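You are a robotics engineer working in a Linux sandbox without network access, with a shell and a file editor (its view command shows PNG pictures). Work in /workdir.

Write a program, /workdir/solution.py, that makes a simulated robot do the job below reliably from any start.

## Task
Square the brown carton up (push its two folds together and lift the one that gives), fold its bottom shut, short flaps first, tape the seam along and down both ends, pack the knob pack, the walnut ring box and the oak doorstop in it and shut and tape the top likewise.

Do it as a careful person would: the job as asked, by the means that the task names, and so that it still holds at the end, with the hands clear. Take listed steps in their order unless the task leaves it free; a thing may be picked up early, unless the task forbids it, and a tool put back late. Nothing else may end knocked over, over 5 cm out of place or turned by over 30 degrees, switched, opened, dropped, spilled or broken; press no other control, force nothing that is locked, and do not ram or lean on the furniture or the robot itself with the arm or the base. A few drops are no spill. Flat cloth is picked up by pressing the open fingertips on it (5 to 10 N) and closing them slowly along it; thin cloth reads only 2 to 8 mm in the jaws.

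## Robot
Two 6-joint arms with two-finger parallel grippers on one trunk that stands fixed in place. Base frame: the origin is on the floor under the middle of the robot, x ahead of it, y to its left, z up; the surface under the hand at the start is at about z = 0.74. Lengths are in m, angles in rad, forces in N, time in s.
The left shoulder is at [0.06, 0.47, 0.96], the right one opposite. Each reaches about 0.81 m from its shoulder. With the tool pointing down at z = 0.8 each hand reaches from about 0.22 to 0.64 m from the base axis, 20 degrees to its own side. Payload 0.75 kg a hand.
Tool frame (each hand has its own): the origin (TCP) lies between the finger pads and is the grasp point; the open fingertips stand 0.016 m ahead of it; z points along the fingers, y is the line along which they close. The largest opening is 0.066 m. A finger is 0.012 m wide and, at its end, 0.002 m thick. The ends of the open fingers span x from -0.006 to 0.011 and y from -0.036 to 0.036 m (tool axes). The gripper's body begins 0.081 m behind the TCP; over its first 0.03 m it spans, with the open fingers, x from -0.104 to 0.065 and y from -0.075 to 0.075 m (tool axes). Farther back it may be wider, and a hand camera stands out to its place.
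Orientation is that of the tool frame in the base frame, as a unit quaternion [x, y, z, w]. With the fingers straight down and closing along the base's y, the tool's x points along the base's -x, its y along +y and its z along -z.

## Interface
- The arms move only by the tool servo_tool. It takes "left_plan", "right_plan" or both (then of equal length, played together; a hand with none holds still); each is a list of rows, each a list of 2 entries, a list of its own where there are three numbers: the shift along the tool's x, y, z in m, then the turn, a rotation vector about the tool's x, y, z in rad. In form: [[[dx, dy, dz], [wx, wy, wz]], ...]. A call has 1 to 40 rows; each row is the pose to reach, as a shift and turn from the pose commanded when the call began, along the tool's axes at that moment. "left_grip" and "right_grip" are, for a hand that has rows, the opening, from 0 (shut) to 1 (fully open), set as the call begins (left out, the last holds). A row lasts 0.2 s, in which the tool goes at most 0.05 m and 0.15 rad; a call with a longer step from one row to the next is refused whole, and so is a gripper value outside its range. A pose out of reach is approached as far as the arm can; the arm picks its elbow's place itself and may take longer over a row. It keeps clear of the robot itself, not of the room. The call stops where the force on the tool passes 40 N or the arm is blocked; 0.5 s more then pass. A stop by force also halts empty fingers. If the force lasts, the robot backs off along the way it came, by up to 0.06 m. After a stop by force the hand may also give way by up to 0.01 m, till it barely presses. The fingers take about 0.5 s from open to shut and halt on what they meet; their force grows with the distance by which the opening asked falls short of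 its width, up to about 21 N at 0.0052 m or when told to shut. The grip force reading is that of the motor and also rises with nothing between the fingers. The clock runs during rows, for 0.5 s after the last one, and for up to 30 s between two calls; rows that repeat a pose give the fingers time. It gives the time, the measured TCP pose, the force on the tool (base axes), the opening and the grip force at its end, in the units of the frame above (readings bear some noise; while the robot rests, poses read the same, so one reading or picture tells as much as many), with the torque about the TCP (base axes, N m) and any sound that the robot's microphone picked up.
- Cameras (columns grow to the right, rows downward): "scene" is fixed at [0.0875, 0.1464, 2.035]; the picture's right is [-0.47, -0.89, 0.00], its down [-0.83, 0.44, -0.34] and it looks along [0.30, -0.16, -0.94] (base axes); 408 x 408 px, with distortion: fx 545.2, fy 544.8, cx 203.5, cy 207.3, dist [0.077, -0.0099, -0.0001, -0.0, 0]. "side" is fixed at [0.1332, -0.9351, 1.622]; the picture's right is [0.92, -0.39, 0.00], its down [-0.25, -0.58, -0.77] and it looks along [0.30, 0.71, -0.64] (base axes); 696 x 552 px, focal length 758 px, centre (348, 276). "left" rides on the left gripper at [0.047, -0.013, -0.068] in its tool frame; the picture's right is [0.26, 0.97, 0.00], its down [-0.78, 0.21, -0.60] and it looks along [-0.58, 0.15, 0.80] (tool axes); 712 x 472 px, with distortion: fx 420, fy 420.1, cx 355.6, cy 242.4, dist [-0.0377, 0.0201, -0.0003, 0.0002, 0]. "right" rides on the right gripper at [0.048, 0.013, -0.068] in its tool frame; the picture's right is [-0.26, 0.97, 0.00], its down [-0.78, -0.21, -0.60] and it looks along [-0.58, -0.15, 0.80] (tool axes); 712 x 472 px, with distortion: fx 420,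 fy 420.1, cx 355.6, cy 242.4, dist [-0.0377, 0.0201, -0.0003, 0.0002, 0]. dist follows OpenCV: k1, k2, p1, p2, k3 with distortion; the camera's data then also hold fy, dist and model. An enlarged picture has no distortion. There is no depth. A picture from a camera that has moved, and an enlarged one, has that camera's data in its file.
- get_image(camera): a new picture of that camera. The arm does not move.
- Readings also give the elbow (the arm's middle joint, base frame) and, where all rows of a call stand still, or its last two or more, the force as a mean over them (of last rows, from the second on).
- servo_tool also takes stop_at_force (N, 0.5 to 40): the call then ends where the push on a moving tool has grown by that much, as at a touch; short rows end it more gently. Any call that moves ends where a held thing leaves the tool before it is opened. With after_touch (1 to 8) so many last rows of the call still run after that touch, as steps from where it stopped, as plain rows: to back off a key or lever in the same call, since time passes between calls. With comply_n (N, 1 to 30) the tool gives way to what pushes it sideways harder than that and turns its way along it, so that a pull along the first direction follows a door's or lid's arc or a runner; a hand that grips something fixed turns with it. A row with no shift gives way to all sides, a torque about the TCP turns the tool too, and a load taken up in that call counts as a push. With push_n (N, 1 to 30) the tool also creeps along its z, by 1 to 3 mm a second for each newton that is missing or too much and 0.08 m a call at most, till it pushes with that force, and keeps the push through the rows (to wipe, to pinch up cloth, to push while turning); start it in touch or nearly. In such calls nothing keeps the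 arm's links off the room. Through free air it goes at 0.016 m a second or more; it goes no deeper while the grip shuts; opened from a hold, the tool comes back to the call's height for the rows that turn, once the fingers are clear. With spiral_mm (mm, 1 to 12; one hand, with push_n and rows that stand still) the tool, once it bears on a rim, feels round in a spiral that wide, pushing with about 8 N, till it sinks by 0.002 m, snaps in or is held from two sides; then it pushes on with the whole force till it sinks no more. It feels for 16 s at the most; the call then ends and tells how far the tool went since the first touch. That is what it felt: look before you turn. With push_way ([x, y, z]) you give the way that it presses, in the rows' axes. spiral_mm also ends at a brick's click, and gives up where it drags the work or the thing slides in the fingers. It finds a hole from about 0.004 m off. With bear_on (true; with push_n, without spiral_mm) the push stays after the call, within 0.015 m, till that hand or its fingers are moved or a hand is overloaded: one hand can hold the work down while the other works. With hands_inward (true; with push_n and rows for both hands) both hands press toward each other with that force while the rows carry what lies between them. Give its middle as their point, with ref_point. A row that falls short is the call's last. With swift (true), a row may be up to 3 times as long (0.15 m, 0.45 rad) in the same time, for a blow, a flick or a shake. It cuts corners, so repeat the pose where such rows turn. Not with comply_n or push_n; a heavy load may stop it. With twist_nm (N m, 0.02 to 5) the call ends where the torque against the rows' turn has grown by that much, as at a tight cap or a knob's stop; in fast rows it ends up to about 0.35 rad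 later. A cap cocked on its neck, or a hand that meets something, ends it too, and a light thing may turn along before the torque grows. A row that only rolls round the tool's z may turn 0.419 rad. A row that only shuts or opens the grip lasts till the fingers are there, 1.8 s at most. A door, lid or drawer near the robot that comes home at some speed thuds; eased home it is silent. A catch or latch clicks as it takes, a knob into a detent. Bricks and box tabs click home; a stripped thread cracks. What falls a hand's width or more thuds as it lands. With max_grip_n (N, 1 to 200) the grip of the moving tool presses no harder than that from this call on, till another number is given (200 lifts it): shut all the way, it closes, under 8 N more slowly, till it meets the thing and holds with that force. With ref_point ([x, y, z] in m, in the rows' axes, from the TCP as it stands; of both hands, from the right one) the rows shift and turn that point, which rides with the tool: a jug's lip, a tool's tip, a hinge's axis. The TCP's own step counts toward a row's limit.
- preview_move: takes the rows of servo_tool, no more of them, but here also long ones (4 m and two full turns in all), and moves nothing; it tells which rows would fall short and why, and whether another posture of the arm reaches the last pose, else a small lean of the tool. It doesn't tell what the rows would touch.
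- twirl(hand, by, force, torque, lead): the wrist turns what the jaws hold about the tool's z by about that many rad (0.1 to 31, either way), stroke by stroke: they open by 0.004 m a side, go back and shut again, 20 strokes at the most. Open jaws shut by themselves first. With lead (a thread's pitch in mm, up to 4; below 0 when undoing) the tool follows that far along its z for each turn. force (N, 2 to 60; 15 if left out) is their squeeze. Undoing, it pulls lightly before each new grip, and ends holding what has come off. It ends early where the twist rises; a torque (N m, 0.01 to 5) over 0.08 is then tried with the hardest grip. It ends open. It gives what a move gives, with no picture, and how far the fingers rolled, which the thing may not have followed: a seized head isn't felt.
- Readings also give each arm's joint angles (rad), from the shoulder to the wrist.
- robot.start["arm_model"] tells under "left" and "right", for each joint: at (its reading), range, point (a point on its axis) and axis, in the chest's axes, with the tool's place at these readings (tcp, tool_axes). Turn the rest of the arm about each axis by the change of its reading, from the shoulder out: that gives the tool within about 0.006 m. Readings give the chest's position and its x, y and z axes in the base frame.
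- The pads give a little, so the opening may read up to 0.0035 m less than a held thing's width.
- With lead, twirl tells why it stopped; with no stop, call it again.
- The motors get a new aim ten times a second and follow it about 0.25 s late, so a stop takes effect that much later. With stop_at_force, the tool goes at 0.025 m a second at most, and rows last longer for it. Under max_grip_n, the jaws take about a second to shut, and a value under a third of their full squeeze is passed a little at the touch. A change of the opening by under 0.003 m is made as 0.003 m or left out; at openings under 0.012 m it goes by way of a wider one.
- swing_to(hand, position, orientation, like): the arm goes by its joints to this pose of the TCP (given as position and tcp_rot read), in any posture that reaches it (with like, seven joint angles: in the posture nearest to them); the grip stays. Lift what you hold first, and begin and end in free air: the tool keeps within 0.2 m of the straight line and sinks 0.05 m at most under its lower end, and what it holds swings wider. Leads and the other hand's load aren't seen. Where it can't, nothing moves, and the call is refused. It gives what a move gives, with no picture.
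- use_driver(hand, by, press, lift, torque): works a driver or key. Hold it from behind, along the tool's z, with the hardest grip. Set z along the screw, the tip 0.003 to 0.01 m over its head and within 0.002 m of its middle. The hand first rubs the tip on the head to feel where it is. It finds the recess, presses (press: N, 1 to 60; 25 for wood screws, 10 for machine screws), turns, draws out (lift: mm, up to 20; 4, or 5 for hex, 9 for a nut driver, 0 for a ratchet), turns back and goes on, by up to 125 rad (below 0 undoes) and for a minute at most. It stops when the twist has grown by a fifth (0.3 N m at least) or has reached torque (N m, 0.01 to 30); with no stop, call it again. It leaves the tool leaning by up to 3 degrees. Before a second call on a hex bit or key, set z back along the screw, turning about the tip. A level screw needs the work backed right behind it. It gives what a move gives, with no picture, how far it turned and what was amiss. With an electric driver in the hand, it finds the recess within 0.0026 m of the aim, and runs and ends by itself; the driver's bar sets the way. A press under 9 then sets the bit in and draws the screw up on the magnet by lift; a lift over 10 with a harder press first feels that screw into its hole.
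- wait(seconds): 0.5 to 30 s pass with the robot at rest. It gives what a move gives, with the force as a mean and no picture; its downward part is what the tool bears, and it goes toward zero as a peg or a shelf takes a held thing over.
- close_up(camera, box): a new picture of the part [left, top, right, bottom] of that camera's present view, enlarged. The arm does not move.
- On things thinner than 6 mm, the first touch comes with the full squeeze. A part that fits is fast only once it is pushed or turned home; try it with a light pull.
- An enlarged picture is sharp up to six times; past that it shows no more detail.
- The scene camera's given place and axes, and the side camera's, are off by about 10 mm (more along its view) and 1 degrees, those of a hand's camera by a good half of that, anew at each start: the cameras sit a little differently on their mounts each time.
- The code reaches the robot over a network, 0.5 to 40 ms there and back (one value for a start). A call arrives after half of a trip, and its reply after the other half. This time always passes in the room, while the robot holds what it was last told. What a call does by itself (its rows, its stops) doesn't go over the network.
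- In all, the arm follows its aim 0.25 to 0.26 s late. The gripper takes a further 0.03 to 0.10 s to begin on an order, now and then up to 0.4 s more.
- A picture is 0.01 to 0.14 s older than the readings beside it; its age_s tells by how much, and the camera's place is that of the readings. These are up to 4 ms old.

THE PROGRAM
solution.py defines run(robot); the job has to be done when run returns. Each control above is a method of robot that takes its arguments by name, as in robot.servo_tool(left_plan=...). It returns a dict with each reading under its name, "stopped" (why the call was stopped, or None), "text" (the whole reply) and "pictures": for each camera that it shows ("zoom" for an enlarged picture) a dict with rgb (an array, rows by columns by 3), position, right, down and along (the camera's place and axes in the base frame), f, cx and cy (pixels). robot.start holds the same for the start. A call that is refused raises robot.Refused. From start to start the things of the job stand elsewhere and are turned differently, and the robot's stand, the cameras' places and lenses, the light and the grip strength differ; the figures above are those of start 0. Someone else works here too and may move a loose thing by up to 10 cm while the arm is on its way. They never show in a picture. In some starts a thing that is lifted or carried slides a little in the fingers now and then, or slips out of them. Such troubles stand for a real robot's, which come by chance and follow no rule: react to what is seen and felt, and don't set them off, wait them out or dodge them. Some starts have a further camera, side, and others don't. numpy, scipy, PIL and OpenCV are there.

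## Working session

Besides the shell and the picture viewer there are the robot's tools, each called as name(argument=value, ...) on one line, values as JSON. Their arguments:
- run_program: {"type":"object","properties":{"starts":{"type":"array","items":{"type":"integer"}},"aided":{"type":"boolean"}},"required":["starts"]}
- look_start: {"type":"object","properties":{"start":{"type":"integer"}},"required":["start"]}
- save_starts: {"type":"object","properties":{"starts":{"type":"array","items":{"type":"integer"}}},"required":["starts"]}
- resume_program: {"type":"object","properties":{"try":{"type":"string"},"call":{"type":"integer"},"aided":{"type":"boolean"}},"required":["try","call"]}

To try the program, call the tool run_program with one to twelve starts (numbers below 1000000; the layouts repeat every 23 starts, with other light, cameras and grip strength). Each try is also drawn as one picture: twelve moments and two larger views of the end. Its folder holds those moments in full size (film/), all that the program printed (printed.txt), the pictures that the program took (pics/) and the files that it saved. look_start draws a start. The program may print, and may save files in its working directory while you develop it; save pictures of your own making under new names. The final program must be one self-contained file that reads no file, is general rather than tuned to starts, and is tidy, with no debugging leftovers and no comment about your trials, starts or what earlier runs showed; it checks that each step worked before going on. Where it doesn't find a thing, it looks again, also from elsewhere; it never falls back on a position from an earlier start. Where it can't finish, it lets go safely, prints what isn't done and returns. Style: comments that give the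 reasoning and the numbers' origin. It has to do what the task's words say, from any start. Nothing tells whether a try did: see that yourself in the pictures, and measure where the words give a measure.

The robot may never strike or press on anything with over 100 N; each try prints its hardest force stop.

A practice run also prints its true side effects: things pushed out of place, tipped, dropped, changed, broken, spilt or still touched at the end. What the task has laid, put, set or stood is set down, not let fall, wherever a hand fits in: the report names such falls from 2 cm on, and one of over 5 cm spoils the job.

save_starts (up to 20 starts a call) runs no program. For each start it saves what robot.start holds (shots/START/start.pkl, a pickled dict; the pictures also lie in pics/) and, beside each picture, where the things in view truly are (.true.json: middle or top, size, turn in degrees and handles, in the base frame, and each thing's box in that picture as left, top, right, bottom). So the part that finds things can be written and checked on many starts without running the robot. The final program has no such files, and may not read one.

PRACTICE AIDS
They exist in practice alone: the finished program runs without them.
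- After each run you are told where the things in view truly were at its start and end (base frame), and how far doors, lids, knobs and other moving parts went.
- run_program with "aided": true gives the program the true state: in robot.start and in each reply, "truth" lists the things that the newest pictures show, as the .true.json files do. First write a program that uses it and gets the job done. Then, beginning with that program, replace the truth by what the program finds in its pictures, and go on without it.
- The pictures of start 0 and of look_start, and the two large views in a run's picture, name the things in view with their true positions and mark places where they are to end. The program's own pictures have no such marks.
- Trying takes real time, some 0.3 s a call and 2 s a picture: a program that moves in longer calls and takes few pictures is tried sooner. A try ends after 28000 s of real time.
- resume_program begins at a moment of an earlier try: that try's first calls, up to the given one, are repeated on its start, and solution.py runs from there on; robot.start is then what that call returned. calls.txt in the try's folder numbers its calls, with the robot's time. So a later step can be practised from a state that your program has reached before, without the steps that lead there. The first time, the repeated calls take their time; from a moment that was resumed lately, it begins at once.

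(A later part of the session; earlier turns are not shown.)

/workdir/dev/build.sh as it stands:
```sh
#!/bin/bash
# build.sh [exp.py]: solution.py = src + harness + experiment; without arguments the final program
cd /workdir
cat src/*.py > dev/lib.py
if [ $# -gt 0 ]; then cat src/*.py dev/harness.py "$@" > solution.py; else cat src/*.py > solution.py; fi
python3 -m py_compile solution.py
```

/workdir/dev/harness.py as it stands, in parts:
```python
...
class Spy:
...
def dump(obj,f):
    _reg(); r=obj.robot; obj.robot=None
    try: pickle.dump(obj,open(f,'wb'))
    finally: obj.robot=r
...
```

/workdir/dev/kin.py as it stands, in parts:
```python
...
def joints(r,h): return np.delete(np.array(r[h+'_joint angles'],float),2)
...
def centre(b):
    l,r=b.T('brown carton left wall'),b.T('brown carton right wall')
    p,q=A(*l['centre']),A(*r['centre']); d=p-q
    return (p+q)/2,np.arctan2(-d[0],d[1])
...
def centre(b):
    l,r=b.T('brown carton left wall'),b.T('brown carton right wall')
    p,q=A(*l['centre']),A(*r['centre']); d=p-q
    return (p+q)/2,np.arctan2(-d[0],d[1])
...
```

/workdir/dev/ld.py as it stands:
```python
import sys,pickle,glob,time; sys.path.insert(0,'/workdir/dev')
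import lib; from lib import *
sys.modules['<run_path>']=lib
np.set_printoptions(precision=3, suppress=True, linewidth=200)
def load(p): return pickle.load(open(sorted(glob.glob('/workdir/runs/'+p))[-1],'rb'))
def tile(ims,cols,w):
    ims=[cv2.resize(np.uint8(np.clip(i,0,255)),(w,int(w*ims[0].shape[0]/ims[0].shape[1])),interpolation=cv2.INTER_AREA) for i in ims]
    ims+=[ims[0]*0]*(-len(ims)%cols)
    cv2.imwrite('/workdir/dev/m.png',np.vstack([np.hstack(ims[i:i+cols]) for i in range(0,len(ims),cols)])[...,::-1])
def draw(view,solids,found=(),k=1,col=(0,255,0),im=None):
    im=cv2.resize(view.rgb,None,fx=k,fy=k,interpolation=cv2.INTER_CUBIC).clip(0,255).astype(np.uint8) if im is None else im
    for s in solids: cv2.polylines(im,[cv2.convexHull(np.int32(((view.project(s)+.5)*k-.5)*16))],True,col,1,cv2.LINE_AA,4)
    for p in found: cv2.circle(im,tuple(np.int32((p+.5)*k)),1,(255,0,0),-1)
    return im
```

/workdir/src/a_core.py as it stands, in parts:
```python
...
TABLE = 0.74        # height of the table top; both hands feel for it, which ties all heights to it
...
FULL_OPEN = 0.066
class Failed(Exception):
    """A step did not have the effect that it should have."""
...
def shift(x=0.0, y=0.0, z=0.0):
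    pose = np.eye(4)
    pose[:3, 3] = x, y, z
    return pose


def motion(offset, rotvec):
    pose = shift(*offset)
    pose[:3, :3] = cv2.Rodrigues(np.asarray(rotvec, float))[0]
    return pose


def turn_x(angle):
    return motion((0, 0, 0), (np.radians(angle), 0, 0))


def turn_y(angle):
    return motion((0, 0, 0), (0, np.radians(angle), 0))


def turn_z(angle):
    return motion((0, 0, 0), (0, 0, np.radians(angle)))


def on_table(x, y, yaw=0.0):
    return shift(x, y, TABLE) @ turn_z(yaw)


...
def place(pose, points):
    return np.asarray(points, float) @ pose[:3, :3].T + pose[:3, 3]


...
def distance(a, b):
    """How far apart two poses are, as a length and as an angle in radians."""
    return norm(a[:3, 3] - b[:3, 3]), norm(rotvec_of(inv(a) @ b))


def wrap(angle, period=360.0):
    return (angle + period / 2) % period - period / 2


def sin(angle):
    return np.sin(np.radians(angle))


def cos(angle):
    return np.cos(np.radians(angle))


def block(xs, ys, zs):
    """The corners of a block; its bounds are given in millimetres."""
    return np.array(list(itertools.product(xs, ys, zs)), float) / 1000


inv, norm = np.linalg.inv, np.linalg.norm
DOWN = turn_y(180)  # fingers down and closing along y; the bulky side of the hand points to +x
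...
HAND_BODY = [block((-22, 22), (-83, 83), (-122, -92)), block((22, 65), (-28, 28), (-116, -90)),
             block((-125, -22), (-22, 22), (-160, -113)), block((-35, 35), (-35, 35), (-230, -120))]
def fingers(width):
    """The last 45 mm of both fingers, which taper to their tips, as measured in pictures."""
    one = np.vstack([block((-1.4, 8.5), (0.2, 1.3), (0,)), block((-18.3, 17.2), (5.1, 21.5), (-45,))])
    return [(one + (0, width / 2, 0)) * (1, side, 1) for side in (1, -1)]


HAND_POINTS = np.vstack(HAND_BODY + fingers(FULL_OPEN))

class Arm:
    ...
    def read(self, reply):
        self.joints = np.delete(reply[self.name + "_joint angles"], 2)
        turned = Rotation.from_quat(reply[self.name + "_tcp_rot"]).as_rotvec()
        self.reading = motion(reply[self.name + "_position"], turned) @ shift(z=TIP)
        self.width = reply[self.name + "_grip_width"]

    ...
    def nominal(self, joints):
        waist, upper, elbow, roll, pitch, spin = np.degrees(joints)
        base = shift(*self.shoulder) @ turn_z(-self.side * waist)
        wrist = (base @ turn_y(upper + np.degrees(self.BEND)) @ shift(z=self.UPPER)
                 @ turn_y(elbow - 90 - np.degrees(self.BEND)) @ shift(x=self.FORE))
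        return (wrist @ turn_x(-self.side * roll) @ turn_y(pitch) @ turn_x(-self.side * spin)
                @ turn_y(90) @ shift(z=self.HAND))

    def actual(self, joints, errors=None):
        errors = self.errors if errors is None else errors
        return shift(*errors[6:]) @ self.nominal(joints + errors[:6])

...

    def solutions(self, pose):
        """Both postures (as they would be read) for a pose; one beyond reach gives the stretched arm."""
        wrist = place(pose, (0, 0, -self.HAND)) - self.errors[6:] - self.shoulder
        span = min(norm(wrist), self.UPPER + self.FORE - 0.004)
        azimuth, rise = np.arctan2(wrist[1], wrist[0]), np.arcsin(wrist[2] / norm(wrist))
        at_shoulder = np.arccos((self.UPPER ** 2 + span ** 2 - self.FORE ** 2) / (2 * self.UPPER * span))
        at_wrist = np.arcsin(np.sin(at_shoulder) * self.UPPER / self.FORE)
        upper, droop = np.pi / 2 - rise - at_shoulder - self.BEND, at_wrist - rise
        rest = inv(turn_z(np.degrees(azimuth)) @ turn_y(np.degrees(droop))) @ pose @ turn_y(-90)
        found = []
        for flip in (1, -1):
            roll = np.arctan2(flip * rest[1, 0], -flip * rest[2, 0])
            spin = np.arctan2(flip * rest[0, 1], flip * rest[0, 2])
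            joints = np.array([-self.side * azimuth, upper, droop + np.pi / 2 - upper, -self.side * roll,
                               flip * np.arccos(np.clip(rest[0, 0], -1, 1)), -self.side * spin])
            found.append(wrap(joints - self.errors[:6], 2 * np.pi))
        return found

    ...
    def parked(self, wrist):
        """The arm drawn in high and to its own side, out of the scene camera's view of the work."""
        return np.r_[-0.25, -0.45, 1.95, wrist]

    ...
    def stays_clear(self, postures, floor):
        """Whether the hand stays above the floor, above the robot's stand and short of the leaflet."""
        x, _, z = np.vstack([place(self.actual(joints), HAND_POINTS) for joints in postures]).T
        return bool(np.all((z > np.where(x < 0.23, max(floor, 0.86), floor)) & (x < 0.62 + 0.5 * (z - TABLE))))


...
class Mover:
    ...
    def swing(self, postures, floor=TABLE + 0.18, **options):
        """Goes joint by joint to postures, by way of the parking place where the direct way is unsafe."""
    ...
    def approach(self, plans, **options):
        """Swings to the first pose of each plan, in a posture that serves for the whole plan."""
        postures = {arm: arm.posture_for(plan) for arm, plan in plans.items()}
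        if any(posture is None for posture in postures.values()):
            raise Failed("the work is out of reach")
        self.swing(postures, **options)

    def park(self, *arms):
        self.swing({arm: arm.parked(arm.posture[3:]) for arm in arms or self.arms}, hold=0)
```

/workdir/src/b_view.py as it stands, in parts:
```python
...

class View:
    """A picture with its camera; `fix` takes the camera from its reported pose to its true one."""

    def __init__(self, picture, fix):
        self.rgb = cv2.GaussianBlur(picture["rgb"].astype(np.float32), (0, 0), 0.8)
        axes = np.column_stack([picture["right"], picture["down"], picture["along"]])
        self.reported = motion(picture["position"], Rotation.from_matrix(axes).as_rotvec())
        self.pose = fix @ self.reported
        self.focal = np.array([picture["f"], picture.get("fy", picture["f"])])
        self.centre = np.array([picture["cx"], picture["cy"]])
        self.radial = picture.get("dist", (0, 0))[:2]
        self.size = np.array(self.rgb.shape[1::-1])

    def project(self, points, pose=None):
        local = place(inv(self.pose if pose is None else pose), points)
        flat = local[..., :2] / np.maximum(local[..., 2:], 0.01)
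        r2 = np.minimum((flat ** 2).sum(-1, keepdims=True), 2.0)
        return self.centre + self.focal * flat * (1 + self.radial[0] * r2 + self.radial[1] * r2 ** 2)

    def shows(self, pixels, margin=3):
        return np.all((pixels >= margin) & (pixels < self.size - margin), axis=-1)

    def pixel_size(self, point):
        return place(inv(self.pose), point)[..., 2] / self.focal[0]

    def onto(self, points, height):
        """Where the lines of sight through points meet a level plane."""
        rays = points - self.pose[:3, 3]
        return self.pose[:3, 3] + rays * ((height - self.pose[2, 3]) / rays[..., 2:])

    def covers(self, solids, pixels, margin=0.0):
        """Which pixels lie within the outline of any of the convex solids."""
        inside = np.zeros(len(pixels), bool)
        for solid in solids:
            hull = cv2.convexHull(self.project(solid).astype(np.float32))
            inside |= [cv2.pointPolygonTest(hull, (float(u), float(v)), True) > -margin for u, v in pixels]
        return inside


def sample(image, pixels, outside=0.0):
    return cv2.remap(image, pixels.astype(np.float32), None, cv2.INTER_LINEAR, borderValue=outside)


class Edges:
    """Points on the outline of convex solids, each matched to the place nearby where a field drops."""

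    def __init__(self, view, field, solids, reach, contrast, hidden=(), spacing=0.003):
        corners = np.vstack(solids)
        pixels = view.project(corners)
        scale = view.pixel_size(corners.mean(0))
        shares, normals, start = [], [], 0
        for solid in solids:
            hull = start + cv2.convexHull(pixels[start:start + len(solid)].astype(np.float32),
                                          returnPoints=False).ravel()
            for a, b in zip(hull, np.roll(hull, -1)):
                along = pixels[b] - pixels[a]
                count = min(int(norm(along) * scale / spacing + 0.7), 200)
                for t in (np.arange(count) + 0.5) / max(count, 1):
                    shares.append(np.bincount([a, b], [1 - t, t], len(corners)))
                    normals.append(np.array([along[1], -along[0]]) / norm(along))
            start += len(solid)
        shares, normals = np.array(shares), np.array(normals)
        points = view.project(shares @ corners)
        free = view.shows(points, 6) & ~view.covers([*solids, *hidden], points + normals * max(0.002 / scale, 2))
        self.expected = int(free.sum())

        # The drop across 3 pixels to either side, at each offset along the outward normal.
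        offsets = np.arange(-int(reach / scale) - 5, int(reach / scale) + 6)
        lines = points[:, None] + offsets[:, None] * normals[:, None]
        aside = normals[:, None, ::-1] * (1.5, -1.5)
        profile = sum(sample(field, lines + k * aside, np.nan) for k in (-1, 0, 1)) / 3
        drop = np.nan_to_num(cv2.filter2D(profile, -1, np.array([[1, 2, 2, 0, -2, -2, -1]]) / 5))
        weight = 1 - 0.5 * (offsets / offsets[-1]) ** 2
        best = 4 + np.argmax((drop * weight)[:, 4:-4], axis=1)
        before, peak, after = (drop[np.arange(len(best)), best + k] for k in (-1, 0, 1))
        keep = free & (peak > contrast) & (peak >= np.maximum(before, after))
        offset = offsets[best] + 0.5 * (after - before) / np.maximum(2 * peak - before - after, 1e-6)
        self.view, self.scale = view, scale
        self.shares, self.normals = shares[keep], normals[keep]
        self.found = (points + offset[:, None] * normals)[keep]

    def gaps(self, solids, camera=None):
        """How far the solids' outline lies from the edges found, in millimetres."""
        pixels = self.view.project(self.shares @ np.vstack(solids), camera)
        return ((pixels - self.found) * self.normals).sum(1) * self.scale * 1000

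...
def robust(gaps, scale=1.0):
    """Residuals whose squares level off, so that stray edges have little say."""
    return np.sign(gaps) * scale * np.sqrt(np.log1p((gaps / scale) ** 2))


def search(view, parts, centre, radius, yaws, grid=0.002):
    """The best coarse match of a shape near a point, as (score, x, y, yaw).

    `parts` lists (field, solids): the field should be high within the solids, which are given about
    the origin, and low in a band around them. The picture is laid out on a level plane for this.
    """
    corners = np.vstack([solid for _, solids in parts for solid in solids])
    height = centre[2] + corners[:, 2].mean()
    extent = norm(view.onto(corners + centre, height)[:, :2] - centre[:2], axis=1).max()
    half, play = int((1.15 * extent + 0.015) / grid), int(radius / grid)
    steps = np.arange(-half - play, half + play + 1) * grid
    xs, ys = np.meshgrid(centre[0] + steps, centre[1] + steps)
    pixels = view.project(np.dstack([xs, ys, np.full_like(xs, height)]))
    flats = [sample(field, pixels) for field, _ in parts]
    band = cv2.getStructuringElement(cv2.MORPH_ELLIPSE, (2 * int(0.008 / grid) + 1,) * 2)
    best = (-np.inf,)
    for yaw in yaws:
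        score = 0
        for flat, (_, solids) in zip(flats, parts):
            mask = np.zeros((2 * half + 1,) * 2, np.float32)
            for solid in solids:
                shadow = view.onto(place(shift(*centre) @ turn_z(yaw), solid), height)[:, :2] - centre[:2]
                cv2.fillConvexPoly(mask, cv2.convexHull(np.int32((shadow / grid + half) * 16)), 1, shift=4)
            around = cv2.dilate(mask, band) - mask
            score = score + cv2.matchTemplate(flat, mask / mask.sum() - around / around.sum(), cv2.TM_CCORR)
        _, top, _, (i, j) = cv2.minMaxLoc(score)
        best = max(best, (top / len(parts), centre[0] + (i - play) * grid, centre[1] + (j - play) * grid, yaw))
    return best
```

```bash
cd /workdir
python3 - <<'E'
s=open('src/b_view.py').read()
s=s.replace('''class View:
    """A picture with its camera; `fix` takes the camera from its reported pose to its true one."""

    def __init__(self, picture, fix):
''','''# The part of the table that the job's things stand on; much of it is bare at any time.
TABLE_PATCH = np.dstack([*np.meshgrid(np.linspace(0.3, 0.6, 60), np.linspace(-0.55, 0.25, 160)),
                         np.full((160, 60), TABLE)])


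class View:
    """A picture with its camera; `fix` takes the camera from its reported pose to its true one."""

    def __init__(self, picture, fix, tint=None, hidden=()):
''')
s=s.replace('''        self.size = np.array(self.rgb.shape[1::-1])

''','''        self.size = np.array(self.rgb.shape[1::-1])
        self.hidden = [solid for solid in hidden if place(inv(self.pose), solid)[:, 2].min() > 0.02]

        # Log ratios of the channels, taken from those of the grey table, cancel colour cast and shadows.
        red, green, blue = np.log(self.rgb + 8).transpose(2, 0, 1)
        tones = np.dstack([green, red - blue, red - green])
        pixels = self.project(TABLE_PATCH)
        ground = sample(tones, pixels)[self.shows(pixels)]
        ground = ground if len(ground) > 50 else tones[::8, ::8].reshape(-1, 3)
        ground = ground[ground[:, 0] > np.percentile(ground[:, 0], 85) - 0.5]
        apart = np.abs(ground[:, 1] - (np.percentile(ground[:, 1], 25) if tint is None else tint[0]))
        ground = np.median(ground[apart <= apart.min() + 0.06], axis=0)
        self.tint = ground[1:] if tint is None else tint
        self.light, self.warm, self.red = (tones - np.float32([ground[0], *self.tint])).transpose(2, 0, 1)

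''')
old=s[s.index("    def covers("):s.index("def sample")]
s=s.replace(old,'''    def mask(self, solids):
        """Which pixels lie within the outline of any of the convex solids."""
        mask = np.zeros(self.rgb.shape[:2], np.uint8)
        for solid in solids:
            cv2.fillConvexPoly(mask, cv2.convexHull(np.int32(self.project(solid) * 16)), 1, shift=4)
        return mask

    def covers(self, solids, pixels):
        return sample(self.mask(solids), pixels[None])[0] > 0


''')
s=s.replace("def __init__(self, view, field, solids, reach, contrast, hidden=(), spacing=0.003):","def __init__(self, view, field, solids, reach, hidden=()):")
s=s.replace("count = min(int(norm(along) * scale / spacing + 0.7), 200)","count = min(int(norm(along) * scale / 0.003 + 0.7), 200)")
s=s.replace("free = view.shows(points, 6) & ~view.covers([*solids, *hidden], points + normals * max(0.002 / scale, 2))\n        self.expected = int(free.sum())",
"""beside = points + normals * max(0.002 / scale, 3)
        outline = ~view.covers(solids, beside)
        free = outline & view.shows(points, 6) & ~view.covers([*view.hidden, *hidden], beside)
        self.expected, self.in_sight = int(free.sum()), free.sum() / max(outline.sum(), 1)""")
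s=s.replace("(peak > contrast)","(peak > 0.2)")
s=s.replace('''    """Points on the outline of convex solids, each matched to the place nearby where a field drops."""''','''    """Points on the outline of convex solids, each matched to the place nearby where a field drops.

    A field is a picture that is about 1 on the thing looked for and about 0 on the table.
    """''')
s=s[:s.index("def search(")]+'''def fit(views, field, shape, guess, spread, reaches=(0.012, 0.006, 0.003)):
    """Adjusts the numbers that `shape` takes until its outline lies on the pictures' edges.

    Returns them with the share of the visible outline that agrees and the share that is visible.
    """
    def residuals(steps, scale):
        solids = shape(guess + steps * spread)
        return np.concatenate([steps] + [robust(e.gaps(solids), scale) / scale for e in edges])

    steps = np.zeros(len(guess))
    for reach in reaches:
        edges = [Edges(view, field(view), shape(guess + steps * spread), reach) for view in views]
        steps = least_squares(residuals, steps, args=(300 * reach,), max_nfev=15).x
    found = guess + steps * spread
    support = np.average([e.support(shape(found)) for e in edges], weights=[e.expected + 1 for e in edges])
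    return found, support, max(e.in_sight for e in edges)


def search(view, field, solids, centre, extent, yaws, grid=0.003):
    """The best coarse match of solids, given about the origin, within an extent of a centre: (score, x, y, yaw).

    The field should be high within the solids and low in a band around them. The picture is laid out
    on a level plane for this, so that the shape looks much the same everywhere.
    """
    corners = np.vstack(solids)
    height = centre[2] + corners[:, 2].mean()
    half = int((1.15 * norm(view.onto(corners + centre, height)[:, :2] - centre[:2], axis=1).max() + 0.015) / grid)
    play = np.int32(np.divide(extent, grid))
    xs, ys = np.meshgrid(*(centre[i] + np.arange(-half - play[i], half + play[i] + 1) * grid for i in (0, 1)))
    field = np.where(view.mask(view.hidden), 0.3, np.clip(field, 0, 1)).astype(np.float32)
    flat = sample(field, view.project(np.dstack([xs, ys, np.full_like(xs, height)])), 0.3)
    band = cv2.getStructuringElement(cv2.MORPH_ELLIPSE, (2 * int(0.008 / grid) + 1,) * 2)
    best = (-np.inf,)
    for yaw in yaws:
        mask = np.zeros((2 * half + 1,) * 2, np.float32)
        for solid in solids:
            shadow = view.onto(place(shift(*centre) @ turn_z(yaw), solid), height)[:, :2] - centre[:2]
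            cv2.fillConvexPoly(mask, cv2.convexHull(np.int32((shadow / grid + half) * 16)), 1, shift=4)
        around = cv2.dilate(mask, band) - mask
        scores = cv2.matchTemplate(flat, mask / mask.sum() - around / around.sum(), cv2.TM_CCORR)
        _, top, _, spot = cv2.minMaxLoc(scores)
        best = max(best, (top, *(centre[:2] + (spot - play) * grid), yaw))
    return best
'''
open('src/b_view.py','w').write(s)

s=open('src/a_core.py').read()
s=s.replace('''    def solutions(self, pose):''','''    def solids(self):
        """The whole arm as convex solids, a little too large, for telling what it hides."""
        pose, bulk = self.pose, block(*[(-48, 48)] * 3)
        waist, upper = np.degrees(self.joints[:2])
        elbow = place(shift(*self.shoulder) @ turn_z(-self.side * waist) @ turn_y(upper + np.degrees(self.BEND)),
                      (0, 0, self.UPPER))
        links = itertools.pairwise([self.shoulder, elbow, place(pose, (0, 0, -self.HAND))])
        return ([np.vstack([bulk + a, bulk + b]) for a, b in links]
                + [place(pose, part) for part in HAND_BODY + whole_fingers(self.width)])

    def solutions(self, pose):''')
s=s.replace('''HAND_POINTS = np''','''def whole_fingers(width, start=0.0):
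    """Both fingers, generously, from a distance behind their tips up to the rail."""
    one = np.vstack([block((-3 - 0.4 * start, 10 + 0.3 * start), (-1, 3 + 0.5 * start), (1 - start,)),
                     block((-30, 30), (-1, 38), (-70, -95))])
    return [(one + (0, width / 2, 0)) * (1, side, 1) for side in (1, -1)]


HAND_POINTS = np''')
s=s.replace('''        return np.r_[-0.25, -0.45, 1.95, wrist]''','''        return np.r_[-0.7, -0.65, 2.2, wrist]''')
open('src/a_core.py','w').write(s)
E
cat > src/c_cal.py <<'E'


# ------------------------------------------------------------------------------------- calibration

def darkness(view):
    """The field of the black fingers: the brightest colour channel, on a log scale, from the picture's median."""
    bright = np.log(view.rgb.max(2) + 15)
    return 1.4 * (np.median(bright) - bright)


class Rig(Mover):
    """The arms and the cameras, measured against each other and against the table."""

    # The errors to be expected, after the robot's description: joint offsets and shift; a camera's pose.
    ARM_SPREAD = np.r_[np.radians([0.5, 0.5, 0.5, 2.5, 2.5, 2.5]), [0.006] * 3]
    CAMERA_SPREAD = np.r_[[0.010] * 3, [np.radians(1.0)] * 3]

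    def __init__(self, robot):
        super().__init__(robot)
        self.scene_fix, self.tints = np.eye(4), {}
        self.scene = View(robot.start["pictures"]["scene"], self.scene_fix)
        self.mounts = {arm: np.eye(4) for arm in self.arms}
        self.sightings, self.touches, self.unknowns = [], [], np.zeros(24)

    def view(self, camera, picture, fix):
        view = View(picture, fix, self.tints.get(camera), self.left.solids() + self.right.solids())
        self.tints[camera] = view.tint
        return view

    def overview(self):
        return self.view("scene", self.robot.get_image(camera="scene")["pictures"]["scene"], self.scene_fix)

    def zoom(self, point, size):
        """An enlarged scene picture of a square of the given size about a point."""
        half = min(size / 2 / self.scene.pixel_size(point), self.scene.size.min() / 2)
        u, v = np.clip(self.scene.project(point), half, self.scene.size - half)
        box = [int(round(edge)) for edge in (u - half, v - half, u + half, v + half)]
        return self.view("scene", self.robot.close_up(camera="scene", box=box)["pictures"]["zoom"], self.scene_fix)

    def hand_view(self, arm):
        picture = self.robot.get_image(camera=arm.name)["pictures"][arm.name]
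        view = self.view(arm.name, picture, arm.pose @ self.mounts[arm] @ inv(arm.reading))
        view.hidden += [place(arm.pose, np.vstack([tip, tip[:4] + 1.3 * (tip[4:] - tip[:4])]))
                        for tip in fingers(arm.width)]
        return view

    def calibrate(self):
        """Shows each hand to the scene camera in ten postures and to its own camera, and solves for all errors."""
        self.swing({arm: arm.parked(arm.posture[3:]) for arm in self.arms}, grip=1.0)
        backdrop = self.overview()
        for arm in self.arms:
            self.approach({arm: [shift(0.31, arm.side * 0.1 - 0.1, 0.86) @ DOWN]}, floor=TABLE + 0.08, hold=2)
            self.measure_mount(arm)
            for posture in self.showing_postures(arm, backdrop):
                self.swing({arm: posture}, floor=TABLE + 0.08, hold=2)
                view = self.zoom(place(arm.pose, (0, 0, -0.02)), 0.2)
                self.sightings.append((arm, arm.joints, inv(arm.nominal(arm.joints)) @ arm.reading, view))
            self.park(arm)
        if self.solve(coarse=True) < 0.5:
            raise Failed("the fingertips are not seen where the arms put them")

    def measure_mount(self, arm):
        """The fingers seem displaced in the hand's own picture by just what its camera is off."""
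        def displaced(x):
            return shift(*eye) @ motion(x[:3], x[3:]) @ shift(*-eye)

        view = self.hand_view(arm)
        eye = place(inv(arm.pose), view.pose[:3, 3])
        view.hidden = [place(arm.pose, root) for root in whole_fingers(FULL_OPEN, 30)]
        tips = [np.vstack([tip[:4], tip[:4] + 0.9 * (tip[4:] - tip[:4])]) for tip in fingers(FULL_OPEN)]
        found, support, _ = fit([view], darkness, lambda x: [place(arm.pose @ displaced(x), tip) for tip in tips],
                                np.zeros(6), 0.6 * self.CAMERA_SPREAD, (0.015, 0.008, 0.004, 0.002))
        self.mount_debug = getattr(self, "mount_debug", []) + [(view, [place(arm.pose @ displaced(found), tip) for tip in tips], found, support)]
        if support > 0.6:
            self.mounts[arm] = inv(displaced(found))

    @staticmethod
    def showing_postures(arm, backdrop):
        """Widely spread postures, with the wrist bent either way, that show the fingertips against a light ground."""
        light = cv2.erode(backdrop.light, np.ones((9, 9)))
        spread = np.random.default_rng(0)
        last = arm.posture
        for branch, leans in [(0, (10, 40)), (0, (40, 70))] * 3 + [(1, (65, 95)), (1, (30, 80))] * 2:
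            for _ in range(1500):
                x, y, z = spread.uniform((0.28, -0.18, 0.82), (0.52, 0.22, 0.96))
                azimuth, lean, roll = spread.uniform((-50, leans[0], -180), (90, leans[1], 180))
                pose = (shift(x, arm.side * y - 0.04, z) @ turn_z(arm.side * azimuth) @ turn_x(-arm.side * lean)
                        @ DOWN @ turn_z(roll))
                tips = backdrop.project(place(pose, np.vstack(fingers(FULL_OPEN))))
                if not backdrop.shows(tips, 20).all() or sample(light, tips[None]).min() < -0.5:
                    continue
                posture = arm.solutions(pose)[branch]
                if (np.all((posture > arm.limits[:, 0] + 0.2) & (posture < arm.limits[:, 1] - 0.2))
                        and distance(arm.actual(posture), pose)[0] < 0.001 and abs(posture[4]) > 0.4
                        and norm((posture - last)[3:]) > 0.9 and arm.stays_clear([posture], TABLE + 0.08)
                        and not backdrop.covers([place(pose, part) for part in HAND_BODY], tips).any()):
                    last = posture
                    yield posture
                    break

    def solve(self, coarse=False):
        """Fits arms and scene camera to the sightings and touches. Returns the share of edges that agree."""
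        def unpack(x):
            eye = self.scene.reported[:3, 3]
            errors = {arm: x[6 + 9 * i:15 + 9 * i] * self.ARM_SPREAD for i, arm in enumerate(self.arms)}
            step = x[:6] * self.CAMERA_SPREAD
            return shift(*eye) @ motion(step[:3], step[3:]) @ shift(*-eye), errors

        def poses(records, errors):
            return [arm.actual(joints, errors[arm]) @ trim for arm, joints, trim, *_ in records]

        def residuals(x, scale):
            fix, errors = unpack(x)
            seen = [robust(e.gaps([place(pose, tips)], fix @ e.view.reported), scale) / scale
                    for e, pose in zip(edges, poses(self.sightings, errors))]
            felt = [(place(pose, np.vstack(fingers(0)))[:, 2].min() - TABLE) / 0.0003
                    for pose in poses(self.touches, errors)]
            return np.concatenate([*seen, felt, x])

        tips = np.vstack(fingers(FULL_OPEN))
        for scale in [4.0] * coarse + [1.5, 0.8]:
            fix, errors = unpack(self.unknowns)
            edges = []
            for (*_, view), pose in zip(self.sightings, poses(self.sightings, errors)):
                view.pose, view.hidden = fix @ view.reported, []
                if scale > 2:   # at first the fingers may be centimetres from where they are expected
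                    about = [place(pose, tip) - pose[:3, 3] for tip in fingers(FULL_OPEN)]
                    match = search(view, darkness(view), about, pose[:3, 3], (0.05, 0.05), [0], grid=0.002)
                    pose = shift(*(match[1:3] - pose[:2, 3])) @ pose
                edges.append(Edges(view, darkness(view), [place(pose, tip) for tip in fingers(FULL_OPEN)], 0.005,
                                   [place(pose, part) for part in HAND_BODY + whole_fingers(FULL_OPEN, 42)]))
            self.unknowns = least_squares(residuals, self.unknowns, args=(scale,), max_nfev=25).x
        self.scene_fix, errors = unpack(self.unknowns)
        self.scene.pose = self.scene_fix @ self.scene.reported
        for arm in self.arms:
            arm.errors = errors[arm]
            arm.goal = shift(*-arm.lead) @ arm.actual(arm.posture)
        return np.mean([e.support([place(pose, tips)], 1.0) for e, pose in zip(edges, poses(self.sightings, errors))])
E
cat > src/d_things.py <<'E'


# ------------------------------------------------------------------------------------------ things

# The carton, measured in pictures: half its length and width to the middle of the board, wall and flap height.
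HALF_LENGTH, HALF_WIDTH, WALL, FLAP, BOARD = 0.097, 0.067, 0.096, 0.066, 0.0035


def card(view):
    return view.warm / 0.35


def white_or_blue(view):
    return np.clip(view.light, -0.1, 0.25) / 0.35 + np.clip(-view.warm, 0, 0.6) / 0.4


def red_or_orange(view):
    return np.minimum(view.red, 0.45) / 0.4


def cylinder(x, y, radius, zs):
    return np.array([(x + radius * cos(a), y + radius * sin(a), z) for a in range(0, 360, 15) for z in zs]) / 1000


class Thing:
    """Something on the table. Its state is x, y and yaw, followed by whatever else its shape takes."""

    def __init__(self, name, field, shape, period, extras=(), spreads=()):
        self.name, self.field, self.period = name, field, period
        self.shape = shape if callable(shape) else lambda: shape
        self.state = np.r_[np.nan, np.nan, 0.0, extras]
        self.spread = np.r_[0.02, 0.02, 10.0, spreads]

    @property
    def pose(self):
        return on_table(*self.state[:3])

    def solids(self, state=None):
        state = self.state if state is None else state
        return [place(on_table(*state[:3]), solid) for solid in self.shape(*state[3:])]


def flat_carton():
    """x runs from the fold that stays down to the one that lifts; +y is the side of the top flaps."""
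    return Thing("flat carton", card, [block((-163, 163), (-48, 48), (0, 8)), block((-160, 160), (-114, 114), (0, 8))], 180)


def items():
    wedge = np.vstack([block((-55,), (-19, 19), (0, 4)), block((35, 50), (-19, 19), (34,)), block((55,), (-19, 19), (0, 28))])
    return [Thing("knob pack", white_or_blue, [block((-47.5, 47.5), (-25, 25), (0, 32))], 180),
            Thing("oak doorstop", card, [wedge], 360),
            Thing("walnut ring box", card, [block((-27, 27), (-27, 27), (0, 38))], 90)]


def tape_gun():
    return Thing("tape gun", red_or_orange, [cylinder(38, 9, 54, (5, 53)), block((-153, -23), (-29, -5), (15, 43))], 360)
E
cat > dev/x1.py <<'E'
def run(robot):
    R=Spy(robot); g=Rig(R); g.hv={}
    try:
        g.calibrate(); print(g.unknowns)
    except Failed as e: print(e)
    print([(m[2],m[3]) for m in g.mount_debug])
    g.z=g.zoom(np.array([0.45,-0.07,0.75]),0.7); g.truth=dict(R.T)
    for n,s in(('brown carton',0.48),('knob pack',0.2),('oak doorstop',0.2),('walnut ring box',0.2),('red tape gun',0.4)):
        if n in R.T: g.hv[n]=g.zoom(np.array(R.T[n]['centre'])+(place(turn_z(R.T[n]['yaw']),(0.065,0,0)) if 'carton' in n else 0),s)
    g.approach({g.right:[shift(0.28,-0.45,0.98)@DOWN],g.left:[shift(0.28,0.1,0.98)@DOWN]},hold=2); g.hv['r']=g.hand_view(g.right); g.truth.update(R.T); g.hv['l']=g.hand_view(g.left)
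    dump(g,'rig.pkl')
    R.close_up(camera='scene',box=[0,0,30,30])
E
dev/build.sh dev/x1.py
```

```text
(no output)
```

run_program(starts=[17,11,0], aided=true)

```text
start 17: the program ran to its end; ended at 184 s after 65 calls; force stops 0; side effects: none; picture: runs/068_start17/film.png
truly, at the start (base frame, m): brown carton middle [0.412, -0.168, 0.742], turned -92.0 degrees; knob pack middle [0.593, -0.142, 0.756], turned 108.0 degrees; brown carton inside top [0.37, -0.167, 0.808], turned -92.0 degrees; walnut ring box middle [0.308, 0.076, 0.759], turned 121.0 degrees; oak doorstop middle [0.498, 0.006, 0.757], turned -101.0 degrees; brown carton right top flap middle [0.482, -0.331, 0.744], turned to -0.0 degrees (shut 90.0, open 0.0); brown carton back top flap middle [0.488, -0.302, 0.75], turned to 0.0 degrees (shut 90.0, open 0.0); red tape gun middle [0.468, -0.485, 0.769], turned 1.0 degrees; brown carton right wall middle [0.405, -0.328, 0.744], turned to 2.0 degrees (shut 90.0, open 0.0); brown carton back wall middle [0.406, -0.298, 0.75], turned to 178.0 degrees (shut 90.0, open 0.0); brown carton right bottom flap middle [0.328, -0.325, 0.744], turned to -0.0 degrees (shut 90.0, open 0.0); brown carton back bottom flap middle [0.325, -0.295, 0.75], turned to 0.0 degrees (shut 90.0, open 0.0); brown carton front top flap middle [0.493, -0.172, 0.742], turned to 0.0 degrees (shut 90.0, open 0.0); brown carton left top flap middle [0.49, -0.142, 0.748], turned to 0.0 degrees (shut 90.0, open 0.0); carton leaflet middle [0.75, -0.249, 0.873], turned -89.0 degrees; brown carton left wall middle [0.413, -0.138, 0.748], turned to 2.0 degrees (shut 90.0, open 0.0)
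truly, at the end (base frame, m): brown carton middle [0.412, -0.168, 0.742], turned -92.0 degrees; knob pack middle [0.593, -0.142, 0.756], turned 108.0 degrees; brown carton inside top [0.37, -0.167, 0.808], turned -92.0 degrees; walnut ring box middle [0.308, 0.076, 0.759], turned 121.0 degrees; oak doorstop middle [0.498, 0.006, 0.757], turned -101.0 degrees; brown carton right bottom flap middle [0.328, -0.325, 0.744], turned to -0.0 degrees (shut 90.0, open 0.0); brown carton back bottom flap middle [0.325, -0.295, 0.75], turned to 0.0 degrees (shut 90.0, open 0.0); brown carton right wall middle [0.405, -0.328, 0.744], turned to 2.0 degrees (shut 90.0, open 0.0); red tape gun middle [0.468, -0.485, 0.769], turned 1.0 degrees; brown carton back wall middle [0.406, -0.298, 0.75], turned to 178.0 degrees (shut 90.0, open 0.0); brown carton left bottom flap middle [0.336, -0.135, 0.748], turned to 0.0 degrees (shut 90.0, open 0.0); brown carton right top flap middle [0.482, -0.331, 0.744], turned to -0.0 degrees (shut 90.0, open 0.0); brown carton back top flap middle [0.488, -0.302, 0.75], turned to 0.0 degrees (shut 90.0, open 0.0); brown carton left wall middle [0.413, -0.138, 0.748], turned to 2.0 degrees (shut 90.0, open 0.0); brown carton front bottom flap middle [0.331, -0.165, 0.742], turned to 0.0 degrees (shut 90.0, open 0.0); brown carton left top flap middle [0.49, -0.142, 0.748], turned to 0.0 degrees (shut 90.0, open 0.0)
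truly, parts that move: brown carton right top flap turns from 90 (shut) to 0 (open) degrees: -0 at the start, -0 to -0 on the way, -0 at the end; brown carton back top flap turns from 90 (shut) to 0 (open) degrees: 0 at the start, 0 to 0 on the way, 0 at the end; brown carton right wall turns from 90 (shut) to 0 (open) degrees: 2 at the start, 2 to 2 on the way, 2 at the end; brown carton back wall turns from 90 (shut) to 0 (open) degrees: 178 at the start, 178 to 178 on the way, 178 at the end; brown carton right bottom flap turns from 90 (shut) to 0 (open) degrees: -0 at the start, -0 to -0 on the way, -0 at the end; brown carton back bottom flap turns from 90 (shut) to 0 (open) degrees: 0 at the start, 0 to 0 on the way, 0 at the end; brown carton front top flap turns from 90 (shut) to 0 (open) degrees: 0 at the start, 0 to 0 on the way, 0 at the end; brown carton left top flap turns from 90 (shut) to 0 (open) degrees: 0 at the start, 0 to 0 on the way, 0 at the end
[-0.2565  0.4997 -0.2927 -0.2969 -0.1978  0.5267  1.0723 -0.8185 -0.396  -1.1918 -1.0789  0.6788 -1.7034 -0.0064 -0.0596 -1.5366 -1.3143 -0.1826  1.5094  0.7172  0.4761  1.8573 -0.2935  0.2352]
[(array([-0.0076,  0.0075,  0.0113,  0.0029,  0.0005, -0.0005]), np.float64(0.9111111111111111)), (array([ 0.0015,  0.0021,  0.0052,  0.001 ,  0.0023, -0.0002]), np.float64(0.96))]

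start 11: the program ran to its end; ended at 172 s after 63 calls; force stops 0; side effects: none; picture: runs/068_start11/film.png
truly, at the start (base frame, m): brown carton middle [0.413, -0.073, 0.742], turned -68.0 degrees; knob pack middle [0.596, 0.124, 0.756], turned -99.0 degrees; brown carton inside top [0.374, -0.089, 0.808], turned -68.0 degrees; walnut ring box middle [0.349, 0.153, 0.759], turned 140.0 degrees; oak doorstop middle [0.467, 0.135, 0.757], turned -4.0 degrees; brown carton left bottom flap middle [0.33, -0.074, 0.748], turned to 0.0 degrees (shut 90.0, open 0.0); brown carton front bottom flap middle [0.337, -0.104, 0.742], turned to 0.0 degrees (shut 90.0, open 0.0); brown carton left wall middle [0.402, -0.045, 0.748], turned to 2.0 degrees (shut 90.0, open 0.0); brown carton back bottom flap middle [0.386, -0.224, 0.75], turned to 0.0 degrees (shut 90.0, open 0.0); brown carton back wall middle [0.461, -0.194, 0.75], turned to 178.0 degrees (shut 90.0, open 0.0); brown carton right bottom flap middle [0.401, -0.251, 0.744], turned to -0.0 degrees (shut 90.0, open 0.0); brown carton left top flap middle [0.473, -0.017, 0.748], turned to 0.0 degrees (shut 90.0, open 0.0); brown carton right wall middle [0.473, -0.222, 0.744], turned to 2.0 degrees (shut 90.0, open 0.0); brown carton front top flap middle [0.488, -0.043, 0.742], turned to 0.0 degrees (shut 90.0, open 0.0); brown carton back top flap middle [0.537, -0.164, 0.75], turned to 0.0 degrees (shut 90.0, open 0.0); brown carton right top flap middle [0.544, -0.193, 0.744], turned to -0.0 degrees (shut 90.0, open 0.0)
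truly, at the end (base frame, m): brown carton middle [0.413, -0.073, 0.742], turned -68.0 degrees; knob pack middle [0.596, 0.124, 0.756], turned -99.0 degrees; brown carton inside top [0.374, -0.089, 0.808], turned -68.0 degrees; walnut ring box middle [0.349, 0.153, 0.759], turned 140.0 degrees; oak doorstop middle [0.467, 0.135, 0.757], turned -4.0 degrees; brown carton left bottom flap middle [0.33, -0.074, 0.748], turned to 0.0 degrees (shut 90.0, open 0.0); red tape gun middle [0.466, -0.434, 0.769], turned 25.0 degrees; brown carton left wall middle [0.402, -0.045, 0.748], turned to 2.0 degrees (shut 90.0, open 0.0); brown carton front bottom flap middle [0.337, -0.104, 0.742], turned to 0.0 degrees (shut 90.0, open 0.0); brown carton left top flap middle [0.473, -0.017, 0.748], turned to 0.0 degrees (shut 90.0, open 0.0); brown carton right bottom flap middle [0.401, -0.251, 0.744], turned to -0.0 degrees (shut 90.0, open 0.0); brown carton back bottom flap middle [0.386, -0.224, 0.75], turned to 0.0 degrees (shut 90.0, open 0.0); brown carton front top flap middle [0.488, -0.043, 0.742], turned to 0.0 degrees (shut 90.0, open 0.0); brown carton right wall middle [0.473, -0.222, 0.744], turned to 2.0 degrees (shut 90.0, open 0.0); brown carton back wall middle [0.461, -0.194, 0.75], turned to 178.0 degrees (shut 90.0, open 0.0); brown carton right top flap middle [0.544, -0.193, 0.744], turned to -0.0 degrees (shut 90.0, open 0.0)
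truly, parts that move: brown carton left bottom flap turns from 90 (shut) to 0 (open) degrees: 0 at the start, 0 to 0 on the way, 0 at the end; brown carton front bottom flap turns from 90 (shut) to 0 (open) degrees: 0 at the start, 0 to 0 on the way, 0 at the end; brown carton left wall turns from 90 (shut) to 0 (open) degrees: 2 at the start, 2 to 2 on the way, 2 at the end; brown carton back bottom flap turns from 90 (shut) to 0 (open) degrees: 0 at the start, 0 to 0 on the way, 0 at the end; brown carton back wall turns from 90 (shut) to 0 (open) degrees: 178 at the start, 178 to 178 on the way, 178 at the end; brown carton right bottom flap turns from 90 (shut) to 0 (open) degrees: -0 at the start, -0 to -0 on the way, -0 at the end; brown carton left top flap turns from 90 (shut) to 0 (open) degrees: 0 at the start, 0 to 0 on the way, 0 at the end; brown carton right wall turns from 90 (shut) to 0 (open) degrees: 2 at the start, 2 to 2 on the way, 2 at the end
[-0.1989  0.6684  0.902   0.2639  0.122  -2.3879 -1.7586  0.3609  0.3485  1.6809 -0.6356 -0.5652  0.6729 -0.0437 -0.3354  0.1569  1.0275 -0.6842 -0.6731 -0.3567 -0.6669 -0.5536 -0.3574 -0.2058]
[(array([-0.0044, -0.0021,  0.0068, -0.0019,  0.0015,  0.0069]), np.float64(1.0)), (array([-0.0003,  0.0021,  0.0074,  0.0025, -0.0036, -0.0037]), np.float64(0.9583333333333334))]

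start 0: the program ran to its end; ended at 174 s after 66 calls; force stops 0; side effects: none; picture: runs/068_start0/film.png
truly, at the start (base frame, m): brown carton middle [0.391, -0.112, 0.742], turned -2.0 degrees; knob pack middle [0.325, 0.195, 0.756], turned -173.0 degrees; brown carton inside top [0.39, -0.154, 0.808], turned -2.0 degrees; walnut ring box middle [0.596, 0.178, 0.759], turned -127.0 degrees; oak doorstop middle [0.393, 0.102, 0.757], turned 30.0 degrees; brown carton left bottom flap middle [0.359, -0.188, 0.748], turned to 0.0 degrees (shut 90.0, open 0.0); brown carton front bottom flap middle [0.388, -0.193, 0.742], turned to 0.0 degrees (shut 90.0, open 0.0); brown carton left wall middle [0.361, -0.111, 0.748], turned to 2.0 degrees (shut 90.0, open 0.0); brown carton back bottom flap middle [0.518, -0.197, 0.75], turned to 0.0 degrees (shut 90.0, open 0.0); brown carton left top flap middle [0.364, -0.033, 0.748], turned to 0.0 degrees (shut 90.0, open 0.0); brown carton back wall middle [0.521, -0.116, 0.75], turned to 178.0 degrees (shut 90.0, open 0.0); brown carton front top flap middle [0.394, -0.03, 0.742], turned to 0.0 degrees (shut 90.0, open 0.0); brown carton right bottom flap middle [0.549, -0.194, 0.744], turned to -0.0 degrees (shut 90.0, open 0.0); brown carton back top flap middle [0.524, -0.035, 0.75], turned to 0.0 degrees (shut 90.0, open 0.0); red tape gun middle [0.455, -0.46, 0.769], turned 14.0 degrees; carton leaflet middle [0.754, -0.148, 0.873], turned -90.0 degrees
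truly, at the end (base frame, m): brown carton middle [0.391, -0.112, 0.742], turned -2.0 degrees; knob pack middle [0.325, 0.195, 0.756], turned -173.0 degrees; brown carton inside top [0.39, -0.154, 0.808], turned -2.0 degrees; walnut ring box middle [0.596, 0.178, 0.759], turned -127.0 degrees; oak doorstop middle [0.393, 0.102, 0.757], turned 30.0 degrees; brown carton left top flap middle [0.364, -0.033, 0.748], turned to 0.0 degrees (shut 90.0, open 0.0); brown carton front top flap middle [0.394, -0.03, 0.742], turned to 0.0 degrees (shut 90.0, open 0.0); red tape gun middle [0.455, -0.46, 0.769], turned 14.0 degrees; brown carton left wall middle [0.361, -0.111, 0.748], turned to 2.0 degrees (shut 90.0, open 0.0); brown carton back top flap middle [0.524, -0.035, 0.75], turned to 0.0 degrees (shut 90.0, open 0.0); brown carton left bottom flap middle [0.359, -0.188, 0.748], turned to 0.0 degrees (shut 90.0, open 0.0); brown carton front bottom flap middle [0.388, -0.193, 0.742], turned to 0.0 degrees (shut 90.0, open 0.0); brown carton back wall middle [0.521, -0.116, 0.75], turned to 178.0 degrees (shut 90.0, open 0.0); brown carton back bottom flap middle [0.518, -0.197, 0.75], turned to 0.0 degrees (shut 90.0, open 0.0)
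truly, parts that move: brown carton left bottom flap turns from 90 (shut) to 0 (open) degrees: 0 at the start, 0 to 0 on the way, 0 at the end; brown carton front bottom flap turns from 90 (shut) to 0 (open) degrees: 0 at the start, 0 to 0 on the way, 0 at the end; brown carton left wall turns from 90 (shut) to 0 (open) degrees: 2 at the start, 2 to 2 on the way, 2 at the end; brown carton back bottom flap turns from 90 (shut) to 0 (open) degrees: 0 at the start, 0 to 0 on the way, 0 at the end; brown carton left top flap turns from 90 (shut) to 0 (open) degrees: 0 at the start, 0 to 0 on the way, 0 at the end; brown carton back wall turns from 90 (shut) to 0 (open) degrees: 178 at the start, 178 to 178 on the way, 178 at the end; brown carton front top flap turns from 90 (shut) to 0 (open) degrees: 0 at the start, 0 to 0 on the way, 0 at the end; brown carton right bottom flap turns from 90 (shut) to 0 (open) degrees: -0 at the start, -0 to -0 on the way, -0 at the end
[ 0.9408  0.9521  0.164   0.194   0.6537 -0.6583 -1.0745 -0.1315  0.8453 -0.0428  0.6541 -1.8388  0.3753 -0.0355 -0.287   0.2511  0.5592 -0.9397  0.7385 -1.005  -0.2046 -0.9398 -0.5358  0.1885]
[(array([-0.0045,  0.0003,  0.001 , -0.0019,  0.0007,  0.0034]), np.float64(0.9428571428571428)), (array([ 0.0034, -0.0017,  0.0014,  0.004 ,  0.0013, -0.0082]), np.float64(0.96))]
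```

```bash
cd /workdir; dev/build.sh; cat > /tmp/c5.py <<'E'
exec(open('/workdir/dev/ld.py').read())
ims=[]
for s in (17,11,0):
    g=load(f'068_start{s}/rig.pkl'); T=g.truth
    found=[]
    for th,n in zip([flat_carton()]+items()+[tape_gun()],['brown carton','knob pack','oak doorstop','walnut ring box','red tape gun']):
        t=time.time(); gun='gun' in n
        v=g.hv['r'] if gun else g.z
        f=th.field(v)*(1-v.mask(found))
        m=search(v,f,th.shape(),np.array([0.46,-0.46 if gun else -0.02,TABLE]),(0.1,0.15) if gun else (0.2,0.3),np.arange(0,th.period,5 if 'carton' in n else 10))
        tr=np.r_[T[n]['centre'][:2],T[n]['yaw']]
        if 'carton' in n: tr[:2]+=place(turn_z(tr[2]),(0.065,0,0))[:2]
        out=f'{s} {n[:8]} sc {m[0]:.2f} {time.time()-t:.1f}s'
        for z in [g.hv.get(n),g.hv['r' if gun else 'l']]:
            if z is None: continue
            st,sup,vis=fit([z],th.field,th.solids,np.array(m[1:]),th.spread)
            d=(st-tr)*[1000,1000,1]; d[2]=wrap(d[2],th.period)
            out+=f' | {d.round(1)} sup {sup:.2f} vis {vis:.2f}'
            if z is g.hv.get(n) and not gun: ims.append(draw(z,th.solids(st))); th.state=st
        if gun: im=draw(z,th.solids(st)); ims.append(cv2.resize(im[:,120:592],(408,408)))
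        else: found+=th.solids()
        print(out)
tile(ims,5,320)
E
python3 /tmp/c5.py
```

```text
17 brown ca sc 0.78 0.1s | [ 6.7  5.4 -0.1] sup 0.58 vis 1.00 | [9.1 3.  0.9] sup 1.00 vis 0.06
17 knob pac sc 0.80 0.0s | [9.1 6.4 0.4] sup 0.99 vis 1.00 | [8. 8. 2.] sup 0.00 vis 0.00
17 oak door sc 0.78 0.0s | [7.3 7.  0.6] sup 1.00 vis 1.00 | [9.2 8.  0.8] sup 0.98 vis 0.42
17 walnut r sc 0.65 0.0s | [5.3 4.4 0.8] sup 0.98 vis 1.00 | [5.1 5.1 0.9] sup 0.98 vis 1.00
17 red tape sc 0.62 0.0s | [-5.3 -1.2  7.2] sup 0.37 vis 0.37 | [-5.3 -0.6 -0.9] sup 0.41 vis 1.00
11 brown ca sc 0.83 0.0s | [ 3.1 -7.8 -0.4] sup 0.74 vis 1.00 | [ -6.4 -11.6  -0.5] sup 0.88 vis 0.15
11 knob pac sc 0.48 0.0s | [ 3.5 -7.3 -0.5] sup 0.98 vis 1.00 | [-4.3 -9.5 -0.8] sup 0.52 vis 1.00
11 oak door sc 0.70 0.0s | [ 4.7 -6.3 -0.5] sup 0.99 vis 1.00 | [ 1.1 -8.6 -0.8] sup 0.92 vis 1.00
11 walnut r sc 0.55 0.0s | [ 5.3 -6.3 -0.8] sup 0.92 vis 1.00 | [ 2.9 -7.7 -3.1] sup 0.86 vis 1.00
11 red tape sc 0.53 0.0s | [-17.7 -11.2  -0.3] sup 0.38 vis 1.00 | [-17.2 -14.1  -1.1] sup 0.42 vis 1.00
0 brown ca sc 0.83 0.0s | [2.8 3.7 0.5] sup 0.76 vis 1.00 | [0.8 5.7 0.7] sup 0.82 vis 0.18
0 knob pac sc 0.63 0.0s | [-3.5  1.   1.2] sup 1.00 vis 1.00 | [-5.3  2.3  1. ] sup 0.98 vis 1.00
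0 oak door sc 0.81 0.0s | [-2.4  2.8  0.4] sup 0.97 vis 1.00 | [-4.6  4.4  0.1] sup 0.97 vis 1.00
0 walnut r sc 0.61 0.0s | [-4.4  5.5  0.5] sup 1.00 vis 1.00 | [-11.3   5.2  -8.8] sup 0.60 vis 1.00
0 red tape sc 0.55 0.0s | [-12.   -2.8   0.7] sup 0.40 vis 0.98 | [-11.7  -3.    0.7] sup 0.46 vis 1.00
```

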